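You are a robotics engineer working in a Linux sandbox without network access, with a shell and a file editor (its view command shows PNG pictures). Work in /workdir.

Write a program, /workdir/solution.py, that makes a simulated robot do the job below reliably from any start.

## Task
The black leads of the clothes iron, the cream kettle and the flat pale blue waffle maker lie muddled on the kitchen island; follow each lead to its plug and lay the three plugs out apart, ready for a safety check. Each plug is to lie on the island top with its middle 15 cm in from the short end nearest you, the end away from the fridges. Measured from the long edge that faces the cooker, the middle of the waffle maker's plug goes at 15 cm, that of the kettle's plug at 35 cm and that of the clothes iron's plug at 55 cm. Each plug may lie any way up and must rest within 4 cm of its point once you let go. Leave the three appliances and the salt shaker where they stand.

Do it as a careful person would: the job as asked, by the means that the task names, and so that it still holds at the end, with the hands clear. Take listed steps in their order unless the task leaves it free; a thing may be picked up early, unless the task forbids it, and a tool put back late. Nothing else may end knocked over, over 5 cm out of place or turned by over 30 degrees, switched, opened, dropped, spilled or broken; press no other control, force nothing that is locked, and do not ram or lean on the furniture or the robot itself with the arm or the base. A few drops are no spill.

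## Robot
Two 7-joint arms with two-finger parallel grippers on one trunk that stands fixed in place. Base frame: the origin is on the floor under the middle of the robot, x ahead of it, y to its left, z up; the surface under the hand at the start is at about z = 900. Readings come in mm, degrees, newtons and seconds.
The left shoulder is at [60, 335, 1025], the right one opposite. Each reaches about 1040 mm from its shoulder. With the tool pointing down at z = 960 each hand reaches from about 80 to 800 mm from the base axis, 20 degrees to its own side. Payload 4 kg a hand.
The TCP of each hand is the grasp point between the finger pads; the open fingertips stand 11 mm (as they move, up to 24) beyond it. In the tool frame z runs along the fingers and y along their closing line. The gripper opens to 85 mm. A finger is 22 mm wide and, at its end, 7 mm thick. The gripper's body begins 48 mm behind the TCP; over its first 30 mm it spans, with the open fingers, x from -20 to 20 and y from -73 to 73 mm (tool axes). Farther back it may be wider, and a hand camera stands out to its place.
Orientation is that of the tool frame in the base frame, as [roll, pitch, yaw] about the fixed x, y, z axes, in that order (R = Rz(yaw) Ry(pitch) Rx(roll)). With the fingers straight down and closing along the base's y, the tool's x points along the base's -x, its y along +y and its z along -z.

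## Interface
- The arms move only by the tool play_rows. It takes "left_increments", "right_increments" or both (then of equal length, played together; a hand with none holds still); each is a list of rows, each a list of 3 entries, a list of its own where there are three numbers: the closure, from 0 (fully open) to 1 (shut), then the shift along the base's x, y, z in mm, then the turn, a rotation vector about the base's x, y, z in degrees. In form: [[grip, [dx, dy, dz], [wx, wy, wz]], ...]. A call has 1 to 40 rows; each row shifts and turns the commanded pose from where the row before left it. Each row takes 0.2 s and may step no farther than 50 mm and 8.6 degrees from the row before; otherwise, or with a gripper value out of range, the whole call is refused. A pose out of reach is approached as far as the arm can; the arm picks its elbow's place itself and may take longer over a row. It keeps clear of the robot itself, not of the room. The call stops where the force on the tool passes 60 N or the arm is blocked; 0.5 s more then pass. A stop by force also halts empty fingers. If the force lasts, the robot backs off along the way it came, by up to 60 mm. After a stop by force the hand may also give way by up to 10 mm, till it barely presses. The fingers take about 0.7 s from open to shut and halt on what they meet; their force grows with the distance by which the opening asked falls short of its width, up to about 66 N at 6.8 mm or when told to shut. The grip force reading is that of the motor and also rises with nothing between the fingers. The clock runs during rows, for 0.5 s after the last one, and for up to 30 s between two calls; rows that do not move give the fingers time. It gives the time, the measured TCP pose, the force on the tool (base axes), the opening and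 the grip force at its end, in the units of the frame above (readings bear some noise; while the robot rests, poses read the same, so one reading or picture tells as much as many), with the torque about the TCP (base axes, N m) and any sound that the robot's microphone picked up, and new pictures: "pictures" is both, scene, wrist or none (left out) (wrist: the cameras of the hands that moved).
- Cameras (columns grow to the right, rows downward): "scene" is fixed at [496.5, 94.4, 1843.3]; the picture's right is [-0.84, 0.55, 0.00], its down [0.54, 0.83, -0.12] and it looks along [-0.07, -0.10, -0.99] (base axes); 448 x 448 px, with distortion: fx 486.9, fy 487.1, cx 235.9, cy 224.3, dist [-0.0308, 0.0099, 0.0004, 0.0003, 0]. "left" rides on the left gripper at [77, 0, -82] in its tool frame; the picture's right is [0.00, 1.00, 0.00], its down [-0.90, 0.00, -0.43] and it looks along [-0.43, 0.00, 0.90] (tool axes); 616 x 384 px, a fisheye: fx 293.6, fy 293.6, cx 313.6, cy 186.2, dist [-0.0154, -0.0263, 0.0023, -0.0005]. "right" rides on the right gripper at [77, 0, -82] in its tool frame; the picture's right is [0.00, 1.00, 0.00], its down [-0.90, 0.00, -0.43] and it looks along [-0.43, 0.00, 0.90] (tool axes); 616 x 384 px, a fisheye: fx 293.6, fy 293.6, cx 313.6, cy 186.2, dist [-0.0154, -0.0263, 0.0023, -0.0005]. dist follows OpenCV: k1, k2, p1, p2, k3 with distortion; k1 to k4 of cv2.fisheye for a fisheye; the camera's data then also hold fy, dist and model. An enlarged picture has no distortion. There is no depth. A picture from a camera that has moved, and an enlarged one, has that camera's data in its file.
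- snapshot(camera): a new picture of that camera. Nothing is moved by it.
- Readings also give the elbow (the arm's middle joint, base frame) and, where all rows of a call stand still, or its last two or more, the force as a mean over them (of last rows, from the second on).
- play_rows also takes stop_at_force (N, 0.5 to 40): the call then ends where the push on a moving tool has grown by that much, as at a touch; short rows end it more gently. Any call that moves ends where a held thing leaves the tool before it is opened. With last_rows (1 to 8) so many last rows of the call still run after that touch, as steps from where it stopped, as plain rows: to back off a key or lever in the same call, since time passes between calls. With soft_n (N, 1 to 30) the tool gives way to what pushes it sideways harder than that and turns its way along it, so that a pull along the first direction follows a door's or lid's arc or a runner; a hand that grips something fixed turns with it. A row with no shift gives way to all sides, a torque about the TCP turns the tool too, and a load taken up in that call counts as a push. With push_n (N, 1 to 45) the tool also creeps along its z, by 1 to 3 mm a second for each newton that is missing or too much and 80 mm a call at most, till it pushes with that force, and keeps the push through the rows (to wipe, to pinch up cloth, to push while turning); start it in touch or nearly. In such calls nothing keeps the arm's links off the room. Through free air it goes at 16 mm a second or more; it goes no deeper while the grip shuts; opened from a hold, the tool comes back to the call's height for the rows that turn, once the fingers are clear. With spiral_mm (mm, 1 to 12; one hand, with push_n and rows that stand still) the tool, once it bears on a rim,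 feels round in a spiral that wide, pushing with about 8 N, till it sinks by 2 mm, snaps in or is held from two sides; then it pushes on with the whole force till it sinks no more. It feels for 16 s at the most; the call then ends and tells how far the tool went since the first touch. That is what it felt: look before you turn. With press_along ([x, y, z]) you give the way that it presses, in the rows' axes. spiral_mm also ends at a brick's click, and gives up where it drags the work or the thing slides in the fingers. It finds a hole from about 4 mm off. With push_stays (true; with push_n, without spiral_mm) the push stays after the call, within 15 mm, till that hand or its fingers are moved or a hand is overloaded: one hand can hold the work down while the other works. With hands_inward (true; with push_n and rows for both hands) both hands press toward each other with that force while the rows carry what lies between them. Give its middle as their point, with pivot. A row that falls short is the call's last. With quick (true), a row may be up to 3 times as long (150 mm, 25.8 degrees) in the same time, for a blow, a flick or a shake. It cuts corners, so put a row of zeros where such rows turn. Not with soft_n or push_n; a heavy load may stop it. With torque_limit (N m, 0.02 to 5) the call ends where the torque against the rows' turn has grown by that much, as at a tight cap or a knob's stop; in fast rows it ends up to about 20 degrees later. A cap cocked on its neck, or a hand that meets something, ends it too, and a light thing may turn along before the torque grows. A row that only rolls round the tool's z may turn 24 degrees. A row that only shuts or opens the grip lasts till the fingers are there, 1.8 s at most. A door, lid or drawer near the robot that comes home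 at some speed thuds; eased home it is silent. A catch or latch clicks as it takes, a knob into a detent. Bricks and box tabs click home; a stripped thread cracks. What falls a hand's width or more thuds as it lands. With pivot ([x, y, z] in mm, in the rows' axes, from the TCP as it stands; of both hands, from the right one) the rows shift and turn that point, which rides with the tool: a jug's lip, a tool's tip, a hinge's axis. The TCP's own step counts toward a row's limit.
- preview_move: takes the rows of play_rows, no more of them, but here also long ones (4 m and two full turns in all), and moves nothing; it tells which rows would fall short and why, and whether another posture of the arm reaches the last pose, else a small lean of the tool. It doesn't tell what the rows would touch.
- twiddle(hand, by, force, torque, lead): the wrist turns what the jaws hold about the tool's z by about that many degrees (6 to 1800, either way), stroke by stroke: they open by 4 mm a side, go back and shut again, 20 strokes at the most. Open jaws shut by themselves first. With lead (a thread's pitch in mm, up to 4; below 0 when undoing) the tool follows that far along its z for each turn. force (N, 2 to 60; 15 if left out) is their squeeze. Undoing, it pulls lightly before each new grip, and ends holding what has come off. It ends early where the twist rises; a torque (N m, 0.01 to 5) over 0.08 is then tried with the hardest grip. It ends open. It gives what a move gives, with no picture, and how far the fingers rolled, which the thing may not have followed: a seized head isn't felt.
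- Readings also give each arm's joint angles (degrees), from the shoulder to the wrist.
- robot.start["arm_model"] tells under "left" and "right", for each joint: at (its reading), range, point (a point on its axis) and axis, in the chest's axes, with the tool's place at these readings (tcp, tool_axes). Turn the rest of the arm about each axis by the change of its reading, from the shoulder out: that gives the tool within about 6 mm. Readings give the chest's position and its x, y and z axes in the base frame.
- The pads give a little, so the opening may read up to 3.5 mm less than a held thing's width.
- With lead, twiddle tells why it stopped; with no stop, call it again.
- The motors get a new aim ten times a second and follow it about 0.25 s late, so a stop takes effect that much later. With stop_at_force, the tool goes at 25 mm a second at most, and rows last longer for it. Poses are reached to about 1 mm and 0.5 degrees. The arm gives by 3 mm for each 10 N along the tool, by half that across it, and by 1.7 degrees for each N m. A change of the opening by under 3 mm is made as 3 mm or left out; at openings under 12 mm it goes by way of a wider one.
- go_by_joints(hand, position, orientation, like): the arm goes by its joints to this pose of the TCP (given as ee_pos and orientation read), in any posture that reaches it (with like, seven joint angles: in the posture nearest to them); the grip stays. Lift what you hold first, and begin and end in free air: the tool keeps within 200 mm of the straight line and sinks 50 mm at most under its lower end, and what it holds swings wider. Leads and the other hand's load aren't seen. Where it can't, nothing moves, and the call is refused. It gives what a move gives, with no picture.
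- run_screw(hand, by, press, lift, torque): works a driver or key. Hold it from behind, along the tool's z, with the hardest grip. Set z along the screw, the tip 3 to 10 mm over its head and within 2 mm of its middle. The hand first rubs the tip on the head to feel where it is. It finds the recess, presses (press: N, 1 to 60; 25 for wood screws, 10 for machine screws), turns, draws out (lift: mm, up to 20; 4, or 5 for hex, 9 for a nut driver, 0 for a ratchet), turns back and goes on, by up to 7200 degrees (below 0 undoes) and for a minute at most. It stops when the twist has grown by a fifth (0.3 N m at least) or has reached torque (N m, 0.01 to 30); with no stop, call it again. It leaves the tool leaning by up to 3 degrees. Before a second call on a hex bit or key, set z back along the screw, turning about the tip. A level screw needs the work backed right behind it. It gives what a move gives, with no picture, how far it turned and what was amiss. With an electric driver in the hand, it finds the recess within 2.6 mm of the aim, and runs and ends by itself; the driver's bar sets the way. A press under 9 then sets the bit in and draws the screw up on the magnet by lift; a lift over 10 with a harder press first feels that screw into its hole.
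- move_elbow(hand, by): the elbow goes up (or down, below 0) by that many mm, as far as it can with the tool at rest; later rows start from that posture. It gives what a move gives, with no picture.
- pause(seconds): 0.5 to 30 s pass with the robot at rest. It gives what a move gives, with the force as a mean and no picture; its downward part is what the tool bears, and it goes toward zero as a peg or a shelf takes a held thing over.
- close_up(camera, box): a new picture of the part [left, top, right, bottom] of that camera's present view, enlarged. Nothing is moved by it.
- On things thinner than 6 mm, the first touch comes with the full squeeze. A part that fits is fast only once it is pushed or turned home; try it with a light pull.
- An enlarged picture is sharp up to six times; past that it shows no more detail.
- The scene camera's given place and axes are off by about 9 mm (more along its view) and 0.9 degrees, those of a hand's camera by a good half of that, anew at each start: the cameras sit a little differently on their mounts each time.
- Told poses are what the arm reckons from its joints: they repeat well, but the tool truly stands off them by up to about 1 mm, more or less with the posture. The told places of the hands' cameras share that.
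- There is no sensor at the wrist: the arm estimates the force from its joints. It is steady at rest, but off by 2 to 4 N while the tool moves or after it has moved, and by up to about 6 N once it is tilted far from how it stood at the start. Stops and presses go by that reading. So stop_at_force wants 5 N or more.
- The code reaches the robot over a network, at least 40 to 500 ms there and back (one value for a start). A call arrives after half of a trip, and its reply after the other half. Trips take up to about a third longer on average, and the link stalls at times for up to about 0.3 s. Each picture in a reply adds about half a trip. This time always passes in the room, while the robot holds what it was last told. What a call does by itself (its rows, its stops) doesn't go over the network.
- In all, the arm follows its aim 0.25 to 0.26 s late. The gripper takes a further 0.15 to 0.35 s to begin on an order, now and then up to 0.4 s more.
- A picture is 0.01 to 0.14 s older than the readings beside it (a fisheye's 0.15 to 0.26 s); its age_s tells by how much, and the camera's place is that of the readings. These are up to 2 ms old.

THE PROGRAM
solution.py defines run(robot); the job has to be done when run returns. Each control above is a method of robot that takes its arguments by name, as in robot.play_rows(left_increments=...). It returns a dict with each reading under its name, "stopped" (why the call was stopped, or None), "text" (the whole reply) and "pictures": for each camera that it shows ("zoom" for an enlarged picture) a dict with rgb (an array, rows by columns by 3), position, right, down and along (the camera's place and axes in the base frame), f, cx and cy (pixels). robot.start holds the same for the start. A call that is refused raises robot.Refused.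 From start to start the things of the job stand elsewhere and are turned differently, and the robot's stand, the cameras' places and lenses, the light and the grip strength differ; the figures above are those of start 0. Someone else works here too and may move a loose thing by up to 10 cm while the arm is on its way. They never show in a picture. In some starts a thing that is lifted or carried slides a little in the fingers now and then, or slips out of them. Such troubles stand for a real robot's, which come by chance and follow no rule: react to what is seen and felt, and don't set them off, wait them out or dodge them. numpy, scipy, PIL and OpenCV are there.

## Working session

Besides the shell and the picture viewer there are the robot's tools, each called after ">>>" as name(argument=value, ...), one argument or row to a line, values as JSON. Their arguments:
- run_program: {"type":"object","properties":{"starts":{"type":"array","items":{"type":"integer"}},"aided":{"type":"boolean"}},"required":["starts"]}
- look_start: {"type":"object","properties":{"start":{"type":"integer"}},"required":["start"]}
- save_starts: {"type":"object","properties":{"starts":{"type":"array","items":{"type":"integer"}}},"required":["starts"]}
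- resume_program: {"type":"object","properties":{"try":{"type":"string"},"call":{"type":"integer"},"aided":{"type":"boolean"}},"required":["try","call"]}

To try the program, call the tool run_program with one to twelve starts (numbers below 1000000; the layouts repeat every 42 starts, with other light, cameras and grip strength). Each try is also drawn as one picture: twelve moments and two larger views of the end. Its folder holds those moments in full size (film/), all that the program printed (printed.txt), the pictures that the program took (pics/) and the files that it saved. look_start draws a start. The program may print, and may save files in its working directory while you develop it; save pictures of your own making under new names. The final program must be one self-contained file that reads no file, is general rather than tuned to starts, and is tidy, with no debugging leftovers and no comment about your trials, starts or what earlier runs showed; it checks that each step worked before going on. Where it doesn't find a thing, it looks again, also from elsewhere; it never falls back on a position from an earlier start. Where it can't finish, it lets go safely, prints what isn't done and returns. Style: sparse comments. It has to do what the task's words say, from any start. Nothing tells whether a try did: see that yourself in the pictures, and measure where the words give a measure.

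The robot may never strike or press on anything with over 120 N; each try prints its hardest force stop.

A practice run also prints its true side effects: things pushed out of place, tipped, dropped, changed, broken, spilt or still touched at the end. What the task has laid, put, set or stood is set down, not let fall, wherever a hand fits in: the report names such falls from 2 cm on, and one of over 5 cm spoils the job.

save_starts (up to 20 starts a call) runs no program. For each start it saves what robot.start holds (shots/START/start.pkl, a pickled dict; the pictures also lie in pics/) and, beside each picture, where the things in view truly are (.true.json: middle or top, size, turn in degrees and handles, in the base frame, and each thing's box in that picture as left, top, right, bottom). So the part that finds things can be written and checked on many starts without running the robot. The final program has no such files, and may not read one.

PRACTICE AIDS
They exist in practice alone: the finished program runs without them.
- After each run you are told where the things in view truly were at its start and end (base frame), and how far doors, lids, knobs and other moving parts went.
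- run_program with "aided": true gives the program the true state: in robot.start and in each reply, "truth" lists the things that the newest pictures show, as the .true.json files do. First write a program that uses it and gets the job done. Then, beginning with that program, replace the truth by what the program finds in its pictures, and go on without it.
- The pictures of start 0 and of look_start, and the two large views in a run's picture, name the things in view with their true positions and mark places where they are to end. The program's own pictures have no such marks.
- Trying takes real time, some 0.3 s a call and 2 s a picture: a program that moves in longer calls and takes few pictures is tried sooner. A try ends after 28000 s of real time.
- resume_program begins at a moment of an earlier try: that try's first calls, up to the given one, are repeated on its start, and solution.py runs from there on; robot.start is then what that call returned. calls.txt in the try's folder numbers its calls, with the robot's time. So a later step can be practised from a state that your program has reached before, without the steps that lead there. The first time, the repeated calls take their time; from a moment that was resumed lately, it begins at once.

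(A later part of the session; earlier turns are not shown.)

```bash
cd /workdir/dev; python build.py; cat vision.py room.py leads.py
```

```text
1647 lines
import collections
import copy
import itertools

import cv2
import numpy as np
from scipy import ndimage, optimize, spatial
from scipy.spatial.transform import Rotation

log = print  #dbg
TOP = 900.0
LEAD_RADIUS = 3.5
KETTLE_HEIGHT = 245.0
FINGER = np.array([(85, 42), (150, 36), (200, 125), (280, 125), (280, 220), (140, 220), (85, 120)])
# Tells black plastic from wood and shadow: in each row, the weights of eight features of a pixel, a bias and a sign.
BLACKNESS = np.array([(1.59, 0.92, -3.19, -2.17, 0.19, -1.05, -4.12, 0.30, -0.10, -1),
                      (-0.42, 1.08, 0.04, -0.72, -1.84, 0.49, -0.47, -3.62, 2.67, 1),
                      (-0.59, -2.81, 4.44, -3.57, 5.57, 3.61, -4.01, 3.23, -0.48, 1),
                      (-3.06, -1.56, 1.38, -1.09, 2.62, -0.21, -0.19, 1.73, -1.30, 1),
                      (-2.61, -3.76, -5.53, 0.75, -4.48, 8.93, -0.54, -4.03, 4.45, -1),
                      (5.42, -4.15, -6.84, 0.85, -0.99, 2.10, -5.93, 1.01, 4.76, -1),
                      (-7.68, -5.70, 24.58, 10.47, 10.10, 14.12, -4.03, -2.23, -0.86, -1),
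                      (4.10, -2.49, 7.42, -4.23, 6.57, -0.39, 0.02, -1.40, -3.01, 1)], np.float32)
BLACK_FROM = 0.22


def turn(degrees):
    return Rotation.from_rotvec(degrees, degrees=True).as_matrix()


def dot(a, b):
    return np.einsum("...i,...i", a, b)


def norm(v):
    return np.sqrt(dot(v, v))


def unit(v):
    return v / (norm(v)[..., None] + 1e-12)


def disc(radius):
    return cv2.getStructuringElement(cv2.MORPH_ELLIPSE, (2 * radius + 1, 2 * radius + 1))


def blur(image, sigma):
    return cv2.GaussianBlur(image, (0, 0), sigma)


def kettle_radius(height):
    return 81 - 0.09 * height


def lookup(image, x, y, outside):
    return ndimage.map_coordinates(image, [y, x], order=1, cval=outside, output=np.float32)


class View:
    """A picture with its camera, and the outline of all that is black in it."""

    def __init__(self, picture, camera, mounts):
        self.picture, self.camera, self.mounts = picture, camera, mounts
        self.rgb = picture["rgb"]
        self.nudge = np.zeros(6)
        self.place()
        self._classify()

    def place(self):
        told = Rotation.from_matrix([self.picture[k] for k in ("right", "down", "along")]).as_matrix()
        error = self.mounts[self.camera] + self.nudge
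        self.eye = np.asarray(self.picture["position"]) + error[:3] @ told
        self.axes = turn(error[3:]).T @ told

    def pixel(self, points):
        """Column, row and millimetres per pixel."""
        p = self.picture
        x, y, z = np.moveaxis((points - self.eye) @ self.axes.T, -1, 0)
        r = np.hypot(x, y) + 1e-9
        if p.get("model") == "fisheye":
            k, t = p["dist"], np.arctan2(r, z).clip(max=1.3)
            s = t * t
            gain, far = t * (1 + s * (k[0] + s * (k[1] + s * (k[2] + s * k[3])))) / r, np.hypot(r, z)
        else:
            k, far = p.get("dist", (0, 0)), z.clip(min=1)
            s = ((r / far) ** 2).clip(max=1)
            gain = (1 + s * (k[0] + s * k[1])) / far
        return p["cx"] + p["f"] * gain * x, p["cy"] + p.get("fy", p["f"]) * gain * y, far / p["f"]

    def _classify(self):
        """Colours are judged against the wood, so that light and colour cast drop out."""
        rgb = self.rgb.astype(np.float32)
        soft = blur(rgb, 0.8)
        wood = (soft[..., 0] - soft[..., 2] > 0.25 * soft[..., 0]) & (soft[..., 0] > 45)
        wood.flat[0] = True
        usual = np.median(soft[wood], 0)
        r, g, b = cv2.split(np.log((soft + 3) / (usual + 3)))
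        self.blue = (g - r > 0.33) & (g > -0.5)
        self.wood = (b - r < 0.3) & (g > -0.9)
        self.cream = (b > 0.45) & (b - r > 0.25) & (g - r < 0.36)
        pale, glare = (b - r > 0.22) & (g > -0.25), b - r > min(np.log(usual[0] / usual[2]), 0.53)
        weight = wood.astype(np.float32)
        around = (blur(rgb * weight[..., None], 9) + 1e-3 * usual) / (blur(weight, 9)[..., None] + 1e-3)
        r, g, b = cv2.split(np.log(blur(rgb, 0.6) / around + 0.08))
        red, green, blue = cv2.split(np.log(soft / usual + 0.08))
        ground = cv2.morphologyEx(g, cv2.MORPH_CLOSE, disc(9))
        features = np.dstack([g, b - r, g - r, green, blue - red, cv2.erode(g, disc(2)), cv2.dilate(g, disc(2)), ground, np.ones_like(g)])
        blackness = (features @ BLACKNESS[:, :-1].T).clip(min=0) @ BLACKNESS[:, -1] - BLACK_FROM
        darker = 10 * np.minimum(ground - g - 0.4, ground - 0.2)
        blackness = np.maximum(blackness, darker)
        self.open = np.ones(g.shape, np.uint8)
        if self.picture.get("model") == "fisheye":
            for side in (-1, 1):
                cv2.fillPoly(self.open, [np.int32(FINGER * (side, 1) + (self.picture["cx"], self.picture["cy"]))], 0)
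        self.black = (blackness > 0) * self.open
        # Glossy plastic may mirror a lamp or a window, so glare and small pale patches may be black too.
        _, labels, stats, _ = cv2.connectedComponentsWithStats(pale.astype(np.uint8))
        small = (stats[:, cv2.CC_STAT_AREA] < (50 * self.picture["f"] / (self.eye[2] - TOP)) ** 2)[labels]
        self.on_wood = np.where(small | glare, 3, blackness)
        self.on_appliance = np.where(pale & ~small, darker, self.on_wood)
        self.draw_outline([])

    def silhouette(self, points):
        corners = cv2.convexHull(np.int32(np.column_stack(self.pixel(points)[:2])))
        return cv2.fillConvexPoly(0 * self.open, corners, 1)

    def draw_outline(self, appliances):
        """In front of an appliance, given by points on it, what is pale is the appliance and no glare."""
        blackness = np.where(sum(map(self.silhouette, appliances)), self.on_appliance, self.on_wood)
        blackness[self.open == 0] = 3
        mask = np.pad(cv2.resize(blackness, None, fx=2, fy=2, interpolation=cv2.INTER_CUBIC) > 0, 40, constant_values=1).astype(np.uint8)
        inside, outside = (cv2.distanceTransform(m, cv2.DIST_L2, 5) for m in (mask, 1 - mask))
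        self.outline = blur(inside - outside, 0.8) / 2

    def shows(self, kind, points):
        x, y, _ = self.pixel(points)
        return lookup(getattr(self, kind), x, y, 0.0)

    def behind(self, kettle, points):
        ray = self.eye - points
        ray = ray * ((TOP + KETTLE_HEIGHT - points[..., 2:]) / ray[..., 2:]).clip(0, 1)
        along = (dot(kettle - points[..., :2], ray[..., :2]) / (dot(ray[..., :2], ray[..., :2]) + 1e-9)).clip(0, 1)
        nearest = points + ray * along[..., None]
        return (along > 0) & (norm(nearest[..., :2] - kettle) < kettle_radius(nearest[..., 2] - TOP) + 3)

    def within(self, points, kettle=None):
        """How far (mm) points lie inside the outline; what the view can't see counts as inside."""
        x, y, scale = self.pixel(points)
        depth = lookup(self.outline, 2 * x + 40.5, 2 * y + 40.5, 20.0) * scale
        return depth if kettle is None else np.where(self.behind(kettle, points), 20.0, depth)

    def on_plane(self, x, y, z):
        """Points at height z behind pixels of an enlarged picture."""
        p = self.picture
        rays = np.stack([(x - p["cx"]) / p["f"], (y - p["cy"]) / p["f"], np.ones_like(x)], -1) @ self.axes
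        return self.eye + rays * ((z - self.eye[2]) / rays[..., 2])[..., None]


def calibrate(views, overview, wanted, kettle, first):
    """Shift and turn the cameras until the leads' centre lines agree in all views."""
    mounts = overview.mounts
    ridge = overview.outline[40:-40, 40:-40]
    y, x = np.nonzero((ridge > 0.5) & (ridge > cv2.dilate(ridge, disc(2)) - 0.15) & (cv2.dilate(ridge, disc(14)) < ridge + 1))
    x, y = x / 2 - 0.25, y / 2 - 0.25
    seeds = overview.on_plane(x, y, TOP + 10)
    keep = wanted(seeds) & (overview.within(seeds) < LEAD_RADIUS + 1.5)
    keep = np.flatnonzero(keep)[np.unique(seeds[keep, :2] // 6, axis=0, return_index=True)[1]]
    if len(keep) < 30:
        return None
    x, y = x[keep], y[keep]
    hands = [v for v in views if v.camera != "scene"]

    def best_heights(tolerance, heights, shift=0.0):
        points = overview.on_plane(x[:, None], y[:, None], TOP + heights) + shift
        misses = sum(np.log1p(((LEAD_RADIUS - v.within(points)).clip(0, 25) / tolerance) ** 2) for v in hands)
        return points[np.arange(len(x)), misses.argmin(1)], misses.min(1)

    if first:
        shifts = [np.array([a, b, 0.0]) for a in range(-36, 37, 6) for b in range(-36, 37, 6)]
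        shift = min(shifts, key=lambda s: best_heights(7.0, np.array([4.0, 14, 26]), s)[1].sum())
        mounts["scene"][:3] += overview.axes @ shift
    names = list(mounts)
    size = 6 * (len(names) + len(views))
    spread = np.concatenate([np.array([3.5, 3.5, 6, 0.35, 0.35, 0.35]) * (2 if n == "scene" else 1) for n in names]
                            + [np.repeat([0.4, 0.06] if v.camera != "scene" else [0.01, 0.01], 3) for v in views])
    if not first:
        spread[:6 * len(names)] /= 20
    error = np.concatenate([mounts[n] for n in names] + [v.nudge for v in views])
    prior = np.zeros(size) if first else error.copy()
    for view in views:
        view.place()
    for tolerance in (6, 4, 2.5, 1.5, 1, 1) if first else (1.5, 1):
        points, misses = best_heights(tolerance, np.arange(-6.0, 70, 1.5))
        points = points[misses <= np.percentile(misses, 85)]
        for _ in range(5):
            by_point = np.zeros((len(points), len(views), 3))
            by_camera = np.zeros((len(points), len(views), size))
            residual = np.zeros((len(points), len(views)))
            for i, view in enumerate(views):
                around = view.within(points[:, None] + 0.3 * np.vstack([np.zeros(3), np.eye(3), -np.eye(3)]), kettle)
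                slope, ray = (around[:, 1:4] - around[:, 4:]) / 0.6, unit(points - view.eye)
                slope -= ray * (slope * ray).sum(1, keepdims=True)
                miss = (LEAD_RADIUS - 1.2 - around[:, 0]).clip(min=0) + 0.8 * norm(slope)
                weight = (around[:, 0] < LEAD_RADIUS + 0.8) * (norm(slope) < 2) / np.hypot(tolerance, miss)
                residual[:, i], by_point[:, i] = weight * miss, weight[:, None] * unit(slope)
                lever = np.hstack([by_point[:, i] @ view.axes.T,
                                   np.radians(np.cross(points - view.eye, by_point[:, i])) @ view.axes.T])
                for block in (names.index(view.camera), len(names) + i):
                    by_camera[:, i, 6 * block:6 * block + 6] = -lever
            inverse = np.linalg.inv(by_point.transpose(0, 2, 1) @ by_point + np.eye(3) * 0.02 / tolerance ** 2)
            solve = inverse @ by_point.transpose(0, 2, 1)
            free = by_camera - by_point @ (solve @ by_camera)
            matrix = np.einsum("kvi,kvj->ij", free, by_camera, optimize=True) + np.diag(spread ** -2.0)
            pull = np.einsum("kvi,kv->i", free, residual) + (prior - error) / spread ** 2
            step = np.linalg.solve(matrix, pull)
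            points = points + (solve @ (residual - by_camera @ step)[..., None])[..., 0]
            error += step
            for owner, values in zip([mounts[n] for n in names] + [v.nudge for v in views], error.reshape(-1, 6)):
                owner[:] = values
            for view in views:
                view.place()
    return float(np.median(np.min([v.within(points, kettle) for v in views], 0)))


class Hull:
    """How deep each point near the island top lies inside the black outlines of all views."""

    CELL = 2.0
    LOW = np.array([-40.0, -40.0, -6.0])
    SHAPE = (124, 196, 44)

    def __init__(self, views, island, kettle):
        self.views, self.island, self.kettle = views, island, kettle
        self.grid = np.full(2 * np.array(self.SHAPE), -4.0, np.float32)
        slab = np.indices((4, *self.SHAPE[1:])).reshape(3, -1).T
        for start in range(0, self.SHAPE[0], 4):
            coarse = slab + (start, 0, 0)
            near = coarse[self.measure(self.LOW + self.CELL * (2 * coarse + 0.5), -4.5) > -4.5]
            fine = (2 * near[:, None] + np.indices((2, 2, 2)).reshape(3, -1).T).reshape(-1, 3)
            self.grid[tuple(fine.T)] = self.measure(self.LOW + self.CELL * fine, -4.0).clip(min=-4)

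    def measure(self, points, floor=-30.0):
        """One view alone counts for little, as a highlight may break a lead's outline in it."""
        world = self.island.to_base(points.reshape(-1, 3))
        least, second = np.full((2, len(world)), 20.0)
        live = np.arange(len(world))
        for view in self.views:
            depth = view.within(world[live], self.kettle)
            second[live] = np.minimum(second[live], np.maximum(least[live], depth))
            least[live] = np.minimum(least[live], depth)
            live = live[second[live] > floor]
        depth = np.maximum((least + second) / 2, np.minimum(second - 1.5, 1.0) + 0.15 * least.clip(max=0))
        return np.where(second > floor, depth, floor).reshape(points.shape[:-1])

    def witnesses(self, points):
        """In how many views the points lie near a black outline, not hidden or lost in a wide black patch."""
        world = self.island.to_base(points)
        return sum(view.within(world, self.kettle) < 19 for view in self.views)

    def at(self, points):
        index = np.moveaxis((points - self.LOW) / self.CELL, -1, 0)
        return ndimage.map_coordinates(self.grid, index.reshape(3, -1), order=1, cval=-4.0).reshape(index.shape[1:])

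    def cells(self, least):
        index = np.argwhere(self.grid >= least)
        return self.LOW + self.CELL * index, self.grid[tuple(index.T)]


class Island:
    """Axes at the near corner: u in from the short end, v in from the cooker's edge, z up."""

    def __init__(self, corner, heading):
        self.origin, self.heading = np.array([*corner, TOP]), heading
        self.axes = turn([0, 0, heading]).T

    def to_base(self, points):
        return self.origin + np.asarray(points) @ self.axes

    def from_base(self, points):
        return (points - self.origin) @ self.axes.T


from vision import *


def colours(view, points):
    """Colours at the points; NaN where they are out of the picture."""
    x, y, _ = view.pixel(points)
    return np.stack([lookup(view.rgb[..., k], x, y, np.nan) for k in range(3)], -1)


def find_island(views, guess, reach, swing):
    """The short end and the cooker's edge are the innermost long, straight lines on the top."""
    offsets = np.arange(-reach - 4, reach + 101, 2.0)

    def edge(frame, across, stretch):
        points = np.zeros((len(offsets), len(stretch), 3))
        points[..., across], points[..., 1 - across] = offsets[:, None], stretch
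        contrast = []
        for view in views:
            colour = np.log(colours(view, frame.to_base(points)) + 20)
            contrast.append(np.tanh((norm(colour[2:] - colour[:-2]) / 0.16) ** 2))
        contrast = np.hstack(contrast)
        line = np.nansum(contrast, 1) / (np.isfinite(contrast).sum(1) + 10)
        score = [line[i] - 0.8 * line[i + 6:i + 48].max() for i in range(reach + 2)]
< truncated lines 307-371 >
...rner, and the kettle's base (the island's axes)."""
    u, v, _ = waffle.round().T
    back = np.mean(np.percentile([u[v == row].min() for row in np.unique(v)], (20, 35, 50)))
    side = np.mean(np.percentile([v[u == row].max() for row in np.unique(u[u < back + 80])], (40, 60, 80)))
    return np.array([(back + 2, side - 29, 20), (kettle[0] - 88, kettle[1] + 2, 10)])


class Watch:
    """Tells from the scene camera whether appliances, each given by points on it, have begun to slide."""

    def __init__(self, view, appliances):
        self.grey, self.spots, self.shift = cv2.cvtColor(view.rgb, cv2.COLOR_RGB2GRAY), [], 0.0
        for points in filter(len, appliances):
            self.spots.append(cv2.goodFeaturesToTrack(self.grey, 30, 0.02, 5, mask=cv2.erode(view.silhouette(points), disc(4))))

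    def slid(self, picture):
        """Whether one has gone some pixels further; spots that the arm hides are left out."""
        grey, before = cv2.cvtColor(picture["rgb"], cv2.COLOR_RGB2GRAY), self.shift
        for spots in self.spots:
            if spots is not None:
                moved, found, error = cv2.calcOpticalFlowPyrLK(self.grey, grey, spots, None, winSize=(13, 13), maxLevel=2)
                plain = ((found > 0) & (error < 9)).ravel()
                if plain.sum() >= 6 and np.median(norm(moved - spots)[plain]) > before + 3:
                    self.shift = np.median(norm(moved - spots)[plain])
                DETAIL.append((int(plain.sum()), round(float(np.median(norm(moved - spots)[plain])), 1) if plain.any() else -1))  #dbg
        return self.shift > before
DETAIL = []  #dbg
from room import *

WIDTH = 700.0
BODY = np.array([18.0, 20.0, 11.5])
SLEEVE = np.array([0.0, -33.0, 1.0])
BALLS = np.array([(13 * x, 15 * y, 7 * z, 5.0 - 0.6 * (abs(x) + abs(y))) for x in (-1, 0, 1) for y in (-1, 0, 1) for z in (-1, 1)]
                 + [(0, y, 1, 3.4) for y in (-22, -24, -26, -28, -30)] + [(0, -34, 1, 1.5)])
BESIDE = np.array([(24 * x, y, z) for x in (-1, 1) for y in (-12, 12) for z in (0, 8)] + [(x, 26, 4) for x in (-12, 0, 12)]
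                  + [(16 * x, -28, 4) for x in (-1, 1)] + [(14 * x, y, 22) for x in (-1, 1) for y in (-15, 15)])
PINS = grid((-6.3, 6.3), (-1.5, 1.5), (-17, -21, -25, -29)).reshape(-1, 3)
STEP = 5.0
WAFFLE, KETTLE, IRON = range(3)
LENGTHS = (450.0, 323.0)


class Plug:
    """The body's centre and axes: x across, the sleeve along -y, the pins along -z."""

    def __init__(self, centre, axes, misfit):
        self.centre, self.axes, self.misfit = centre, axes, misfit
        self.lead, self.traced = None, False

    def points(self, local):
        return self.centre + local @ self.axes.T

    def curve(self):
        """The lead from its far end to the plug's centre."""
        return np.vstack([self.lead[::2][::-1], self.centre])

    def distance(self, points):
        return norm((np.abs((points - self.centre) @ self.axes) - BODY).clip(min=0))


def pins_side(hull, centre, axes):
    """Signs for the axes that put the pins where something shows, and where they let the plug rest on the top."""
    pins = centre + np.array([PINS, -PINS]) @ axes.T
    lowest = np.minimum(pins[..., 2].min(1) - 2, centre[2] + 2 - BODY @ abs(axes[2]))
    score = hull.measure(pins, -8).clip(-8, 2).mean(1) - (abs(lowest) - 5).clip(0, 14)
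    return (1, 1, 1) if score[0] > score[1] else (-1, 1, -1)


def fit_plug(hull, centre):
    """Distinct poses in which body and sleeve lie within the outlines, the best first."""
    angles = [(roll, pitch, yaw) for roll in (0, -45, 45, 90) for pitch in range(-75, 90, 25) for yaw in range(0, 360, 20)]
    axes = Rotation.from_euler("yxz", angles, degrees=True).as_matrix()
    centres = np.tile(centre, (len(axes), 1))
    for keep, steps in ((200, 3), (60, 6), (60, 12)):
        for _ in range(steps):
            levers = BALLS[:, :3] @ axes.transpose(0, 2, 1)
            depth = hull.at((centres[:, None] + levers)[:, :, None] + np.vstack([np.zeros(3), np.eye(3)]) * 0.7)
            miss = (BALLS[:, 3] + 0.6 - depth[..., 0]).clip(min=0)
            slope = (depth[..., 1:] - depth[..., :1]) / 0.7 * (miss > 0)[..., None]
            rows = np.concatenate([slope, np.radians(np.cross(levers, slope))], -1)
            across = rows.transpose(0, 2, 1)
            step = np.linalg.solve(across @ rows + np.diag([1, 1, 1, 0.1, 0.1, 0.1]), across @ miss[..., None])[..., 0]
            centres, axes = centres + step[:, :3], turn(step[:, 3:]) @ axes
        misfit = (miss ** 2).sum(1)
        best = np.argsort(misfit)[:keep]
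        centres, axes, misfit = centres[best], axes[best], misfit[best]
    axes[axes[:, 2, 2] < 0] *= (-1, 1, -1)
    blur = (hull.at(centres[:, None] + BESIDE @ axes.transpose(0, 2, 1)) / 4 + 0.5).clip(0, 1).mean(1)
    misfit += 300 * blur ** 2 + 30 * (1 - axes[:, 2, 2])
    poses = []
    for i in np.argsort(misfit):
        if misfit[i] < 1.3 * misfit.min() + 25 and all(axes[i, :, 1] @ pose.axes[:, 1] < 0.85 for pose in poses):
            poses.append(Plug(centres[i], axes[i] * pins_side(hull, centres[i], axes[i]), misfit[i]))
    return poses[:4]


def find_plugs(hull, clear):
    points, depth = hull.cells(6.0)
    keep = (clear(points) > 12) & (points[:, 2] > 8) & (points[:, 2] < 70)
    points, depth = points[keep], depth[keep]
    keep = hull.witnesses(points) >= 4
    points, depth = points[keep], depth[keep]
    found = []
    for _ in range(12):
        if not len(points):
            break
        peak = points[depth.argmax()]
        poses = fit_plug(hull, points[(norm(points - peak) < 14) & (depth > depth.max() - 2.5)].mean(0))
        if poses[0].misfit < 190 and clear(poses[0].centre) > 10 and all(norm(poses[0].centre - other[0].centre) > 8 for other in found):
            found.append(poses)
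        keep = (norm(points - peak) > 14) & (poses[0].distance(points) > 4)
        points, depth = points[keep], depth[keep]
    return sorted(found, key=lambda poses: poses[0].misfit)[:5]


def ranks(*columns):
    """For each row, how many equal rows come before it."""
    rows = np.column_stack(columns)
    keys = rows @ np.sqrt([2, 3, 5, 7, 11, 13, 17][:rows.shape[1]])
    order = np.argsort(keys, kind="stable")
    return (np.arange(len(keys)) - np.searchsorted(keys[order], keys[order]))[np.argsort(order)]


class Tracer:
    """Follows the leads from the plugs through the hull, and picks the set that explains most of what is seen."""

    TURNS = np.vstack([np.zeros((1, 3))] + [np.tan(np.radians(a)) * circle(n) for a, n in ((8, 6), (18, 8), (33, 8))])[:, :2]

    def __init__(self, hull, kettle, outlets, solid):
        self.hull, self.kettle, self.outlets, self.solid = hull, kettle, outlets, spatial.cKDTree(solid)
        self.plugs = find_plugs(hull, self.clear)
        self.cores = [poses[0] for poses in self.plugs if poses[0].misfit < self.plugs[0][0].misfit + 55]
        crest = (hull.grid > 0.3) & (hull.grid > ndimage.maximum_filter(hull.grid, 3) - 0.5)
        points = hull.LOW + hull.CELL * np.argwhere(crest & (ndimage.maximum_filter(hull.grid, 7) < 5.5))
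        points = points[(self.clear(points) > 2) & (points[:, 2] > -1) & (hull.witnesses(points) >= 4)]
        for plug in self.cores:
            points = points[plug.distance(points) > 6]
        self.crest = spatial.cKDTree(points)
        marks = np.ones(len(points), bool)
        for i in np.argsort(-hull.at(points)):
            if marks[i]:
                marks[self.crest.query_ball_point(points[i], STEP)] = False
                marks[i] = True
        self.marks = points[marks]
        self.mark_tree, self.nothing = spatial.cKDTree(self.marks), np.zeros(len(self.marks), bool)

    def inland(self, points):
        u, v = points[..., 0], points[..., 1]
        return np.minimum.reduce([u, v, WIDTH - v, max(self.kettle[0], self.outlets[WAFFLE, 0]) + 20 - u])

    def clear(self, points):
        """The distance from the appliances and from the rim of the place where the plugs lie."""
        kettle = norm(points[..., :2] - self.kettle) - np.where(points[..., 2] < 26, 90, kettle_radius(points[..., 2]))
        solid = self.solid.query(points, distance_upper_bound=40)[0] - 20 * (points[..., 0] > self.kettle[0] - 45)
        return np.minimum.reduce([self.inland(points), kettle, solid])

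    def follow(self, paths, heading, cost):
        """Beam search; gives (cost, start, path) for the paths that reach each appliance."""
        start, ends, paths = np.arange(len(paths)), ([], [], []), paths[:, None]
        for count in range(280):
            side = unit(np.cross(heading, (0.01, 0.02, 1)))
            turns = self.TURNS @ np.stack([side, np.cross(heading, side)], 1)
            parent = np.repeat(np.arange(len(paths)), len(self.TURNS))
            heading, bend = unit(heading[:, None] + turns).reshape(-1, 3), np.arctan(norm(turns)).ravel()
            tip = paths[parent, -1] + STEP * heading
            depth = self.hull.at(tip)
            cost = cost[parent] + 9 * bend ** 2 + 20 * bend ** 4 + 0.25 * (2.2 - depth).clip(min=0) ** 2 + 0.1 * (2.5 - tip[:, 2]).clip(min=0) ** 2
            live = np.flatnonzero((depth > -3.5) & (cost < min(cost.min() + 45, 110 + 0.8 * count)))
            parent, heading, tip, cost = parent[live], heading[live], tip[live], cost[live]
            cost += 0.3 * (self.crest.query(tip, distance_upper_bound=3.0)[0] > 3)
            radius = norm(tip[:, :2] - self.kettle)
            cost += np.minimum(90 - radius, np.maximum(25 - tip[:, 2], kettle_radius(tip[:, 2]) + 2 - radius)).clip(min=0) ** 2 * 0.1
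            for plug in self.cores:
                cost += 0.2 * (BODY - np.abs((tip - plug.centre) @ plug.axes)).min(1).clip(min=0) ** 2
            order = np.argsort(cost)
            order = order[ranks(tip[order] // 2.5, np.round(heading[order] * 4), start[parent[order]] % 4) < 1]
            order = order[np.sort(np.argsort(cost[order] + 2 * ranks(tip[order] // 10))[:1300 if count < 110 else 200])]
            if count > 4:
                order = order[norm(paths[parent[order], :-3] - tip[order, None]).min(1) > 5]
            if not len(order):
                break
            tip, heading, cost, start = tip[order], heading[order], cost[order], start[parent[order]]
            paths = np.concatenate([paths[parent[order]], tip[:, None]], 1)
            for i in np.flatnonzero((self.inland(tip) < 0) & (count > 5))[:12]:
                ends[IRON].append((cost[i] + 25 * (radius[order[i]] < 105), start[i], paths[i].copy()))
            for kind, (outlet, length) in enumerate(zip(self.outlets, LENGTHS)):
                gap, ahead, rest = norm(outlet - tip), dot(outlet - tip, heading), length - STEP * (count + 1)
                direct = 0.03 * (gap ** 2 - ahead ** 2) + 10 * np.log1p(((rest - gap) / 11) ** 2)
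                kinked = 15 + 0.3 * rest + 0.02 * (abs(rest - 1.4 * gap) - 0.3 * gap).clip(min=0) ** 2
                for total, near in ((cost + direct, (ahead > 0) & (gap > 15) & (gap < 22)), (cost + kinked, (gap < rest) & (gap < 75) & (30 < rest < 125))):
                    for i in np.flatnonzero(near)[np.argsort(total[near])[:12]]:
                        ends[kind].append((total[i], start[i], np.vstack([paths[i], np.linspace(tip[i], outlet, round(gap[i] / STEP) + 1)[1:]])))
            going = (self.inland(tip) > -12) & (radius[order] > kettle_radius(tip[:, 2]) - 3)
            if not going.any():
                break
            paths, heading, cost, start = paths[going], heading[going], cost[going], start[going]
        return ends

    def distinct(self, ends):
        """The best paths along different routes, each with the marks that it explains."""
        if not ends:
            return []
        nearest = self.mark_tree.query(np.vstack([end[2] for end in ends]), k=4, distance_upper_bound=4.6)[1]
        covered = np.zeros((len(ends), len(self.marks) + 1), bool)
        covered[np.repeat(np.arange(len(ends)), [len(end[2]) for end in ends])[:, None], nearest] = True
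        covered, (cost, start) = covered[:, :-1], np.array([end[:2] for end in ends]).T
        routes = []
        for worth, apart in ((0.3, 5), (1.2, 5), (0.3, 20), (1.2, 20)):
            score = cost - worth * covered.sum(1)
            for _ in range(7):
                best = score.argmin()
                routes.append(best)
                score[(start == start[best]) & ((covered ^ covered[best]).sum(1) <= apart)] = np.inf
        return [(*ends[i], covered[i]) for i in set(routes)]

    def routes(self, poses):
        """For each appliance, the likely routes from this plug; a straight line stands in where none is found."""
        sleeves = np.array([pose.points(SLEEVE) for pose in poses])
        ends = self.follow(sleeves, np.array([-pose.axes[:, 1] for pose in poses]), np.array([0.4 * pose.misfit for pose in poses]))
        return [self.distinct(found) + [(110 + 0.4 * poses[0].misfit, 0, np.array([sleeves[0], outlet]), self.nothing)]
                for found, outlet in zip(ends, [*self.outlets, (0, sleeves[0, 1], 5)])]

    def solve(self):
        """Every way to name the plugs: (cost, the three plugs, the stretch of lead that only passes through)."""
        options = [self.routes(poses) for poses in self.plugs] + [[[(200.0, 0, None, self.nothing)]] * 3]
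        rim = self.marks[self.inland(self.marks) < 12]
        through = [(0.0, 0, np.zeros((0, 3)), self.nothing)]
        if len(rim):
            ends = self.follow(np.repeat(rim, 16, 0), np.tile(circle(16), (len(rim), 1)), np.zeros(16 * len(rim)))
            through += self.distinct([(cost, 0, path) for cost, _, path in ends[IRON]])
        results = []
        for picks in itertools.product(range(len(options)), repeat=3):
            found = [(self.plugs + [None])[i] for i in picks]
            if any(norm(a[0].centre - b[0].centre) < 22 for a, b in itertools.combinations(filter(None, found), 2)):
                continue
            sets = [options[i][kind] for kind, i in enumerate(picks)] + [through]
            covers = [np.array([route[3] for route in routes], np.float32) for routes in sets]
            index = np.ix_(*[range(len(routes)) for routes in sets])
            total = sum((np.array([route[0] for route in routes]) - 1.5 * cover.sum(1))[i] for routes, cover, i in zip(sets, covers, index))
            for a, b in itertools.combinations(range(4), 2):
                total = total + 2.5 * (covers[a] @ covers[b].T)[index[a], index[b]]
            chosen = [routes[i] for routes, i in zip(sets, np.unravel_index(total.argmin(), total.shape))]
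            plugs = [poses and copy.copy(poses[route[1]]) for poses, route in zip(found, chosen)]
            for plug, route, length in zip(plugs, chosen, (*LENGTHS, np.inf)):
                if plug:
                    plug.lead, plug.traced = route[2], abs(STEP * len(route[2]) / length - 1) < 0.25
            results.append((float(total.min()), plugs, chosen[3][2]))
        return sorted(results, key=lambda result: result[0])
```

```bash
cd /workdir/dev; cat arms.py rods.py
```

```text
from leads import *

SIDE = {"left": 1, "right": -1}
DOWN = np.diag([-1.0, 1.0, -1.0])
PARK = {"left": np.array([420.0, 540, 1120, 250, 0, 0]), "right": np.array([420.0, -540, 1120, -75, 0, 0])}
# Balls (x, y, z, radius in tool axes) that cover the fingers, the wrist and the camera.
HAND = np.array([(0, side * y, z, r) for side in (-1, 1) for y, z, r in ((36, 0, 13), (40, -25, 16), (50, -55, 23))]
                + [(0, 0, -75, 32), (0, 0, -115, 45), (0, 0, -160, 48), (0, 0, -220, 48), (0, 0, -300, 55),
                   (77, 0, -82, 27), (50, 0, -110, 25), (58, -28, -165, 28), (58, 28, -165, 28)], float)


def wrap(degrees):
    return (degrees + 180) % 360 - 180


def bearing(v):
    return np.degrees(np.arctan2(v[..., 1], v[..., 0]))


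def tool_axes(pose):
    """A pose is x, y, z, the unwrapped yaw, and the lean as a turn about the base's x and y."""
    flat = np.reshape(pose, (-1, 6))
    return (turn(flat[:, [4, 5, 3]] * (1, 1, 0)) @ turn(flat[:, 3:4] * (0, 0, 1)) @ DOWN).reshape(*pose.shape[:-1], 3, 3)


def shoulder(hand):
    return np.array([60.0, 335 * SIDE[hand], 1025])


def middle_yaw(hand, position):
    return bearing(position - shoulder(hand)) + 180 * SIDE[hand]


def pose_of(hand, position, axes, roll=0.0):
    """The pose with these axes for which the last joint stands nearest to `roll`."""
    pivot = np.cross((0, 0, -1.0), axes[..., 2])
    lean = unit(pivot) * np.degrees(np.arctan2(norm(pivot), -axes[..., 2, 2]))[..., None]
    near = middle_yaw(hand, position) - SIDE[hand] * roll
    yaw = near + wrap(bearing((turn(-lean) @ axes @ DOWN)[..., 0]) - near)
    return np.concatenate([position, yaw[..., None], lean[..., :2]], -1)


def drawn_back(pose, distance):
    return pose - distance * np.concatenate([tool_axes(pose)[..., 2], 0 * pose[..., 3:]], -1)


def strain(hand, pose):
    """0 for poses that the arm takes easily, about 1 at its limits."""
    axes = tool_axes(pose)
    reach = pose[..., :3] - 309.5 * axes[..., 2] - shoulder(hand)
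    span, out = norm(reach), unit(reach)
    along = (421 ** 2 - 314 ** 2 + span ** 2) / (2 * span)
    elbow = along[..., None] * out + np.sqrt((421 ** 2 - along ** 2).clip(min=0))[..., None] * unit((0, 0, 1) - out * out[..., 2:])
    forearm = unit(reach - elbow)
    bend, hinge = np.degrees(np.arccos((forearm * axes[..., 2]).sum(-1))), np.cross(forearm, axes[..., 2])
    near = SIDE[hand] * (middle_yaw(hand, pose[..., :3]) - pose[..., 3])
    roll = np.degrees(np.arctan2((np.cross(hinge, axes[..., 1]) * axes[..., 2]).sum(-1), (hinge * axes[..., 1]).sum(-1)))
    roll = near + wrap(180 + SIDE[hand] * roll - near)
    return np.maximum.reduce([(span - 715) / 15, (bend - 105) / 10, (25 - bend) / 10, (abs(roll) - 155) / 15, 0 * span])


def hand_balls(pose):
    return pose[..., None, :3] + HAND[:, :3] @ np.swapaxes(tool_axes(pose), -1, -2)


def between(poses, count):
    return np.vstack([np.linspace(a, b, count) for a, b in zip(poses, poses[1:])])


def finger_tip(opening):
    """How far the fingertips stand beyond the TCP."""
    return 24 - 13 * (opening / 85) ** 2.2


class Arms:
    def __init__(self, robot):
        self.robot, self.reading = robot, robot.start
        self.closure = {hand: 0.0 for hand in SIDE}

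    def pose(self, hand):
        axes = Rotation.from_euler("xyz", self.reading[hand + "_orientation"], degrees=True).as_matrix()
        return pose_of(hand, np.array(self.reading[hand + "_ee_pos"]), axes, self.reading[hand + "_joint angles"][6])

    def still(self, hand, count):
        return [[self.closure[hand], [0, 0, 0], [0, 0, 0]]] * count

    def rows(self, hand, way, step=45.0, swing=8.0):
        poses = [self.pose(hand)]
        for target in way:
            change = target - poses[-1]
            count = int(np.ceil(max(norm(change[:3]) / step, (abs(change[3]) + norm(change[4:])) / swing, 1e-3 * (len(poses) == 1))))
            poses.extend(np.linspace(poses[-1], target, count + 1)[1:])
        poses = np.array(poses)
        axes = tool_axes(poses)
        turns = Rotation.from_matrix(axes[1:] @ axes[:-1].transpose(0, 2, 1)).as_rotvec(degrees=True)
        return [[self.closure[hand], shift.tolist(), w.tolist()] for shift, w in zip(np.diff(poses[:, :3], axis=0), turns)]

    def play(self, rows, pictures=None, **options):
        """Returns why the rows were stopped, or None."""
        count = max(map(len, rows.values()))
        rows = {hand + "_increments": own + self.still(hand, count - len(own)) for hand, own in rows.items()}
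        for i in range(0, count, 40):
            if pictures and i + 40 >= count:
                options["pictures"] = pictures
            self.reading = self.robot.play_rows(**{name: own[i:i + 40] for name, own in rows.items()}, **options)
            if self.reading["stopped"]:
                log('   stopped', self.reading["stopped"].split(';')[0].replace('the force on the tool changed by as much as was asked', 'F'), [self.reading[h[:-11] + '_force'] for h in rows])  #dbg
                break
        return self.reading["stopped"]

    def move(self, hand, way, step=45.0, swing=8.0, **options):
        return self.play({hand: self.rows(hand, way, step, swing)}, **options)

    def jaws(self, hand, opening):
        self.closure[hand] = float(np.clip(1 - opening / 85, 0, 1))
        self.play({hand: self.still(hand, 2)})
        return self.reading[hand + "_opening"]

    def arrived(self, hand, pose):
        return np.abs(self.pose(hand) - pose).max() < 5

    def unwind(self, hand):
        """The upper arm drifts round its own axis over many moves; this sets it back."""
        joints = self.reading[hand + "_joint angles"]
        if abs(joints[2]) > 65:
            try:
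                self.reading = self.robot.go_by_joints(
                    hand=hand, position=self.reading[hand + "_ee_pos"], orientation=self.reading[hand + "_orientation"],
                    like=[float(bearing(self.pose(hand)[:3] - shoulder(hand))), 14, 0, 80, 0, 86, joints[6]])
            except self.robot.Refused:
                pass
            log('   unwind', hand, np.round(joints), np.round(self.reading[hand + "_joint angles"]))  #dbg
from arms import *

LINK = 28.0
# Balls (x, y, z, radius, weight in N) on which a plug rests, and capsules (two ends, radius) by which it meets the leads.
FEET = np.array([(14.5 * x, 16.5 * y, 8 * z, 3.5, 0.056) for x in (-1, 1) for y in (-1, 1) for z in (-1, 1)]
                + [(6.3 * x, 2.2 * y, -30.5, 1, 0) for x in (-1, 1) for y in (-1, 1)])
SHELL = np.array([(0, -33, 1, 0, -20, 1, 5), (-7, -9, 0, -7, 9, 0, 11.5), (7, -9, 0, 7, 9, 0, 11.5), (-5, 0, -26, 5, 0, -26, 5)], float)
GRIPPER = np.array([(0, -20, 12, 0, -36, -45, 10), (0, 20, 12, 0, 36, -45, 10), (0, -45, -68, 0, 45, -68, 23)], float)
LEAD_WEIGHT, LEAD_FRICTION, PLUG_FRICTION = 6e-4, 0.75, 0.42


def skew(v):
    return (v @ np.cross(np.eye(3)[None], np.eye(3)[:, None]).reshape(3, 9)).reshape(*v.shape, 3)


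def cross(a, b):
    return a[..., [1, 2, 0]] * b[..., [2, 0, 1]] - a[..., [2, 0, 1]] * b[..., [1, 2, 0]]


def rotate(by, v):
    """Turns vectors by small rotation vectors (radians)."""
    half = cross(by, v)
    return v + (half + 0.5 * cross(by, half)) / (1 + 0.25 * dot(by, by))[..., None]


def resample(curve, count, measure=1.0):
    along = np.r_[0, np.cumsum(norm(np.diff(curve * measure, axis=0)))]
    return np.column_stack([np.interp(np.linspace(0, along[-1], count), along, values) for values in curve.T])


def levers(points):
    """What turns a body's spin and shift into the motion of these points."""
    return np.concatenate([-skew(points), np.broadcast_to(np.eye(3), (*points.shape, 3))], -1)


def contact(gap, normal, move, stretch, load, friction, hardness, play):
    """Stiffness matrix, force and hardness of contacts that are expected to move like this."""
    slip = stretch + move - normal * dot(normal, stretch + move)[..., None]
    hard = hardness * ((gap + dot(normal, move) < 0) | (load > 0))
    grip = friction * load / np.maximum(norm(slip), play)
    matrix = (hard - grip)[..., None, None] * normal[..., None] * normal[..., None, :] + grip[..., None, None] * np.eye(3)
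    return matrix, -(hard * gap)[..., None] * normal - grip[..., None] * stretch, hard


class Rods:
    """Leads as chains of links, in one copy for each cord (stiffness, limit of its spring) and hand (ends of its capsules)."""

    def __init__(self, plugs, kettle, waffle, cords, load, hands):
        self.kettle, self.waffle = kettle, waffle
        self.stiffness, self.limit = cords[:, :1] / LINK, cords[:, 1:] * LINK
        links, roots, owner, balls, shells, self.feet = [], [], [], [], [], {}
        for kind, plug in plugs.items():
            nodes = resample(plug.lead[::-1], round(STEP * len(plug.lead) / LINK) + 1)
            for link in np.diff(nodes, axis=0):
                balls.append((len(links), link, LEAD_RADIUS, LEAD_WEIGHT * norm(link), LEAD_FRICTION, 0.1))
                shells.append((len(links), np.zeros(3), link, LEAD_RADIUS))
                links.append(link)
            self.feet[kind] = slice(len(balls), len(balls) + len(FEET))
            balls += [(len(links), plug.points(foot[:3]) - nodes[-1], *foot[3:], PLUG_FRICTION, 0.6) for foot in FEET]
            shells += [(len(links), *(plug.points(shell[:6].reshape(2, 3)) - nodes[-1]), shell[6]) for shell in SHELL]
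            if kind == load.kind:
                held = norm((nodes[1:] + nodes[:-1]) / 2 - load.anchor).argmin() if load.by_lead else len(nodes) - 1
                link, hands = len(roots) + held, hands - nodes[held]
                self.hand, self.handle = slice(len(shells), len(shells) + len(GRIPPER)), self.feet[kind]
                shells += [(link, *ends, radius) for ends, radius in zip(hands[0], GRIPPER[:, 6])]
                if load.by_lead:
                    self.handle = slice(len(balls), len(balls) + 8)
                    balls += [(link, load.anchor + corner - nodes[held], -1000, 0, 0, 0) for corner in FEET[:8, :3]]
            links.append(plug.centre - nodes[-1])
            roots += [nodes[0]] * len(nodes)
            owner += [kind] * len(nodes)
        self.roots, owner, n = np.array(roots), np.array(owner), len(links)
        ball_link, ball_arms, self.radius, self.weight, self.friction, self.hardness = map(np.array, zip(*balls))
        shell_link, starts, ends, self.thickness = map(np.array, zip(*shells))
        self.link, self.parts = np.r_[np.arange(n), ball_link, shell_link, shell_link], np.cumsum([n, len(balls), len(shells)])
        self.moves = np.tril(owner[:, None] == owner).astype(float)
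        self.ball_moves, self.shell_moves = self.moves[ball_link], self.moves[shell_link]
        self.upper = np.kron(self.moves.T - 0.5 * np.eye(n), np.ones((3, 3)))
        cord = self.thickness == LEAD_RADIUS
        self.clear_of = {kind: cord & (shell_link != ball_link[own.start] - 1) for kind, own in self.feet.items()}
        self.pairs = np.nonzero(np.triu((owner[shell_link, None] != owner[shell_link]) | (abs(shell_link - shell_link[:, None]) > 1)))
        self.arms = np.tile(np.vstack([links, ball_arms, starts, ends]), (len(cords), 1, 1))
        for end in (0, 1):
            self.arms[:, self.parts[1 + end]:][:, self.hand] = hands[:, :, end]
        self.bend, self.speed = np.zeros((2, len(cords), n, 3))
        self.stretch, self.load = np.zeros((len(cords), 2, len(balls), 3)), np.zeros((len(cords), 2, len(balls)))
        self.rub = np.zeros((len(cords), len(shells)))

    def points(self):
        """Joints, balls, and the two ends of the capsules."""
        links = self.arms[:, :self.parts[0]]
        joints = self.roots + self.moves @ links - links
        return joints, *np.split(joints[:, self.link] + self.arms, self.parts, 1)[1:]

    def corners(self):
        """The angles between successive links."""
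        tangent = unit(self.arms[:, :self.parts[0]])
        return np.arccos(dot(tangent[:, 1:], tangent[:, :-1]).clip(-1, 1)) * np.diag(self.moves, -1)

    def fixtures(self, balls):
        """Gaps and normals to the top, and to the nearest appliance."""
        out, z, up = (balls - (*self.kettle, 0)) * (1, 1, 0), balls[..., 2], np.array([0, 0, 1.0])
        radius, out = norm(out), unit(out)
        edge = np.stack([radius - 86, z - 19], -1)
        rim = unit(np.where(edge.max(-1, keepdims=True) > 0, edge.clip(min=0), edge == edge.max(-1, keepdims=True)))
        gaps = np.stack([dot(rim, edge) - 4, radius - kettle_radius(z), self.waffle + 4 - balls[..., 0]])
        normals = np.stack([rim[..., :1] * out + rim[..., 1:] * up, out, 0 * out - (1, 0, 0)])
        normal = np.take_along_axis(normals, gaps.argmin(0)[None, ..., None], 0)[0]
        return np.stack([z, gaps.min(0)], 1) - self.radius, np.stack([0 * normal + up, normal], 1)

    def meetings(self, starts, ends, count):
        """The pairs of capsules that come nearest to each other: their indices, gap, normal and place."""
        middles, size, (a, b) = (starts + ends) / 2, norm(ends[0] - starts[0]) / 2 + self.thickness, self.pairs
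        squares = dot(middles, middles)
        far = np.sqrt(abs(squares[:, a] + squares[:, b] - 2 * (middles @ middles.transpose(0, 2, 1))[:, a, b])) - size[a] - size[b]
        near = np.argpartition(far, 3 * count, 1)[:, :3 * count]
        rows, a, b = np.arange(len(starts))[:, None], a[near], b[near]
        p, d, q, e = starts[rows, a], (ends - starts)[rows, a], starts[rows, b], (ends - starts)[rows, b]
        dd, ee, de, dr, er = dot(d, d), dot(e, e), dot(d, e), dot(d, q - p), dot(e, q - p)
        s = ((dr * ee - er * de) / (dd * ee - de ** 2 + 1e-6)).clip(0, 1)
        t = ((s * de - er) / ee).clip(0, 1)
        p, q = p + ((t * de + dr) / dd).clip(0, 1)[..., None] * d, q + t[..., None] * e
        gap = norm(p - q) - self.thickness[a] - self.thickness[b]
        near = np.argsort(gap, 1)[:, :count]
        return [values[rows, near] for values in (a, b, gap, unit(p - q), (p + q) / 2)]

    def springiness(self, bend, tangent):
        """Matrices that keep the part of each joint's turn that springs back: the twist, and the bend up to its limit."""
        axial = tangent[..., None] * tangent[..., None, :]
        share = np.minimum(self.limit / (norm(cross(bend, tangent)) + 1e-9), 1)
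        return share[..., None, None] * (np.eye(3) - axial), axial

    def let_go(self):
        self.speed[:], self.thickness[self.hand] = 0, -1000

    def step(self, aim=None):
        """One step towards balance, with the balls of the held part drawn to `aim`; returns the hand's force."""
        joints, balls, starts, ends = self.points()
        count, n = joints.shape[:2]
        rows, tangent = np.arange(count)[:, None], unit(self.arms[:, :n])
        screws, lever = np.concatenate([np.broadcast_to(np.eye(3), (count, n, 3, 3)), skew(joints)], 2), levers(balls)
        wide = screws.transpose(0, 2, 1, 3).reshape(count, 6, 3 * n)
        gap, normal = self.fixtures(balls)
        a, b, pair_gap, pair_normal, place = self.meetings(starts, ends, 4 * len(self.feet) + 1)
        sign = np.repeat(self.shell_moves[a] - self.shell_moves[b], 3, -1)
        across = (levers(place).reshape(count, -1, 6) @ wide).reshape(count, -1, 3, 3 * n) * sign[:, :, None]
        flat = across.reshape(count, -1, 3 * n).transpose(0, 2, 1)
        pair_load = np.minimum(self.rub[rows, a], self.rub[rows, b]) * (pair_gap < 0.3)
        drag, pull = 0.005 * self.weight, self.weight[:, None] * (0, 0, -1) + 0 * balls
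        if aim is not None:
            drag[self.handle] += 2
            pull[:, self.handle] += 2 * (aim - balls[:, self.handle])

        def moved(change):
            twist = self.ball_moves @ (screws @ change[..., None])[..., 0]
            return twist[..., 3:] + cross(twist[..., :3], balls), (across @ change.reshape(count, 1, -1, 1))[..., 0]

        change = self.speed
        move, pair_move = moved(change)
        for _ in range(2):
            matrix, force, hard = contact(gap, normal, move[:, None], self.stretch, self.load, self.friction, self.hardness, 0.7)
            matrix, force = matrix.sum(1) + drag[:, None, None] * np.eye(3), force.sum(1) + pull
            beyond = self.ball_moves.T @ (lever.transpose(0, 1, 3, 2) @ matrix @ lever).reshape(count, -1, 36)
            system = wide.transpose(0, 2, 1) @ (beyond.reshape(count, n, 6, 6) @ screws).transpose(0, 2, 1, 3).reshape(count, 6, -1)
            system *= self.upper
            system = system + system.transpose(0, 2, 1)
            bending, twisting = self.springiness(self.bend + change, tangent)
            spring = self.stiffness[..., None, None] * (bending + 10 * twisting)
            system.reshape(count, n, 3, n, 3)[:, np.arange(n), :, np.arange(n)] += np.swapaxes(spring + 0.3 * np.eye(3), 0, 1)
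            wrench = self.ball_moves.T @ np.concatenate([cross(balls, force), force], -1)
            torque = wrench[..., :3] + cross(wrench[..., 3:], joints) - (spring @ self.bend[..., None])[..., 0]
            matrix, force, pair_hard = contact(pair_gap, pair_normal, pair_move, 0 * pair_move, pair_load, 0.5, 1.0, 0.15)
            system += flat @ (matrix @ across).reshape(count, -1, 3 * n)
            change = np.linalg.solve(system, torque.reshape(count, -1, 1) + flat @ force.reshape(count, -1, 1)).reshape(count, n, 3)
            move, pair_move = moved(change)
            self.load = (-hard * (gap + dot(normal, move[:, None]))).clip(min=0)
            pair_load = (-pair_hard * (pair_gap + dot(pair_normal, pair_move))).clip(min=0)
        tug = 0 if aim is None else 2 * norm((aim - (balls + move)[:, self.handle]).sum(1))
        turns = self.moves @ change
        scale = 1 / np.maximum(norm(move).max(1) / 16, norm(turns).max(1) / 0.45).clip(min=1)[:, None, None]
        self.speed, turns, move = change * scale, turns * scale, move * scale
        self.arms = rotate(turns[:, self.link], self.arms)
        bend = self.bend + self.speed
        self.bend = rotate(turns - self.speed / 2, (sum(self.springiness(bend, tangent)) @ bend[..., None])[..., 0])
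        slip = self.stretch + move[:, None]
        slip -= normal * dot(normal, slip)[..., None]
        self.stretch = slip * ((self.load > 0) * 0.7 / np.maximum(norm(slip), 0.7))[..., None]
        self.rub[:] = 0
        for side in (a, b):
            np.maximum.at(self.rub, (rows, side), pair_load)
        self.rub = ndimage.maximum_filter1d(self.rub, 3)
        return tug
```

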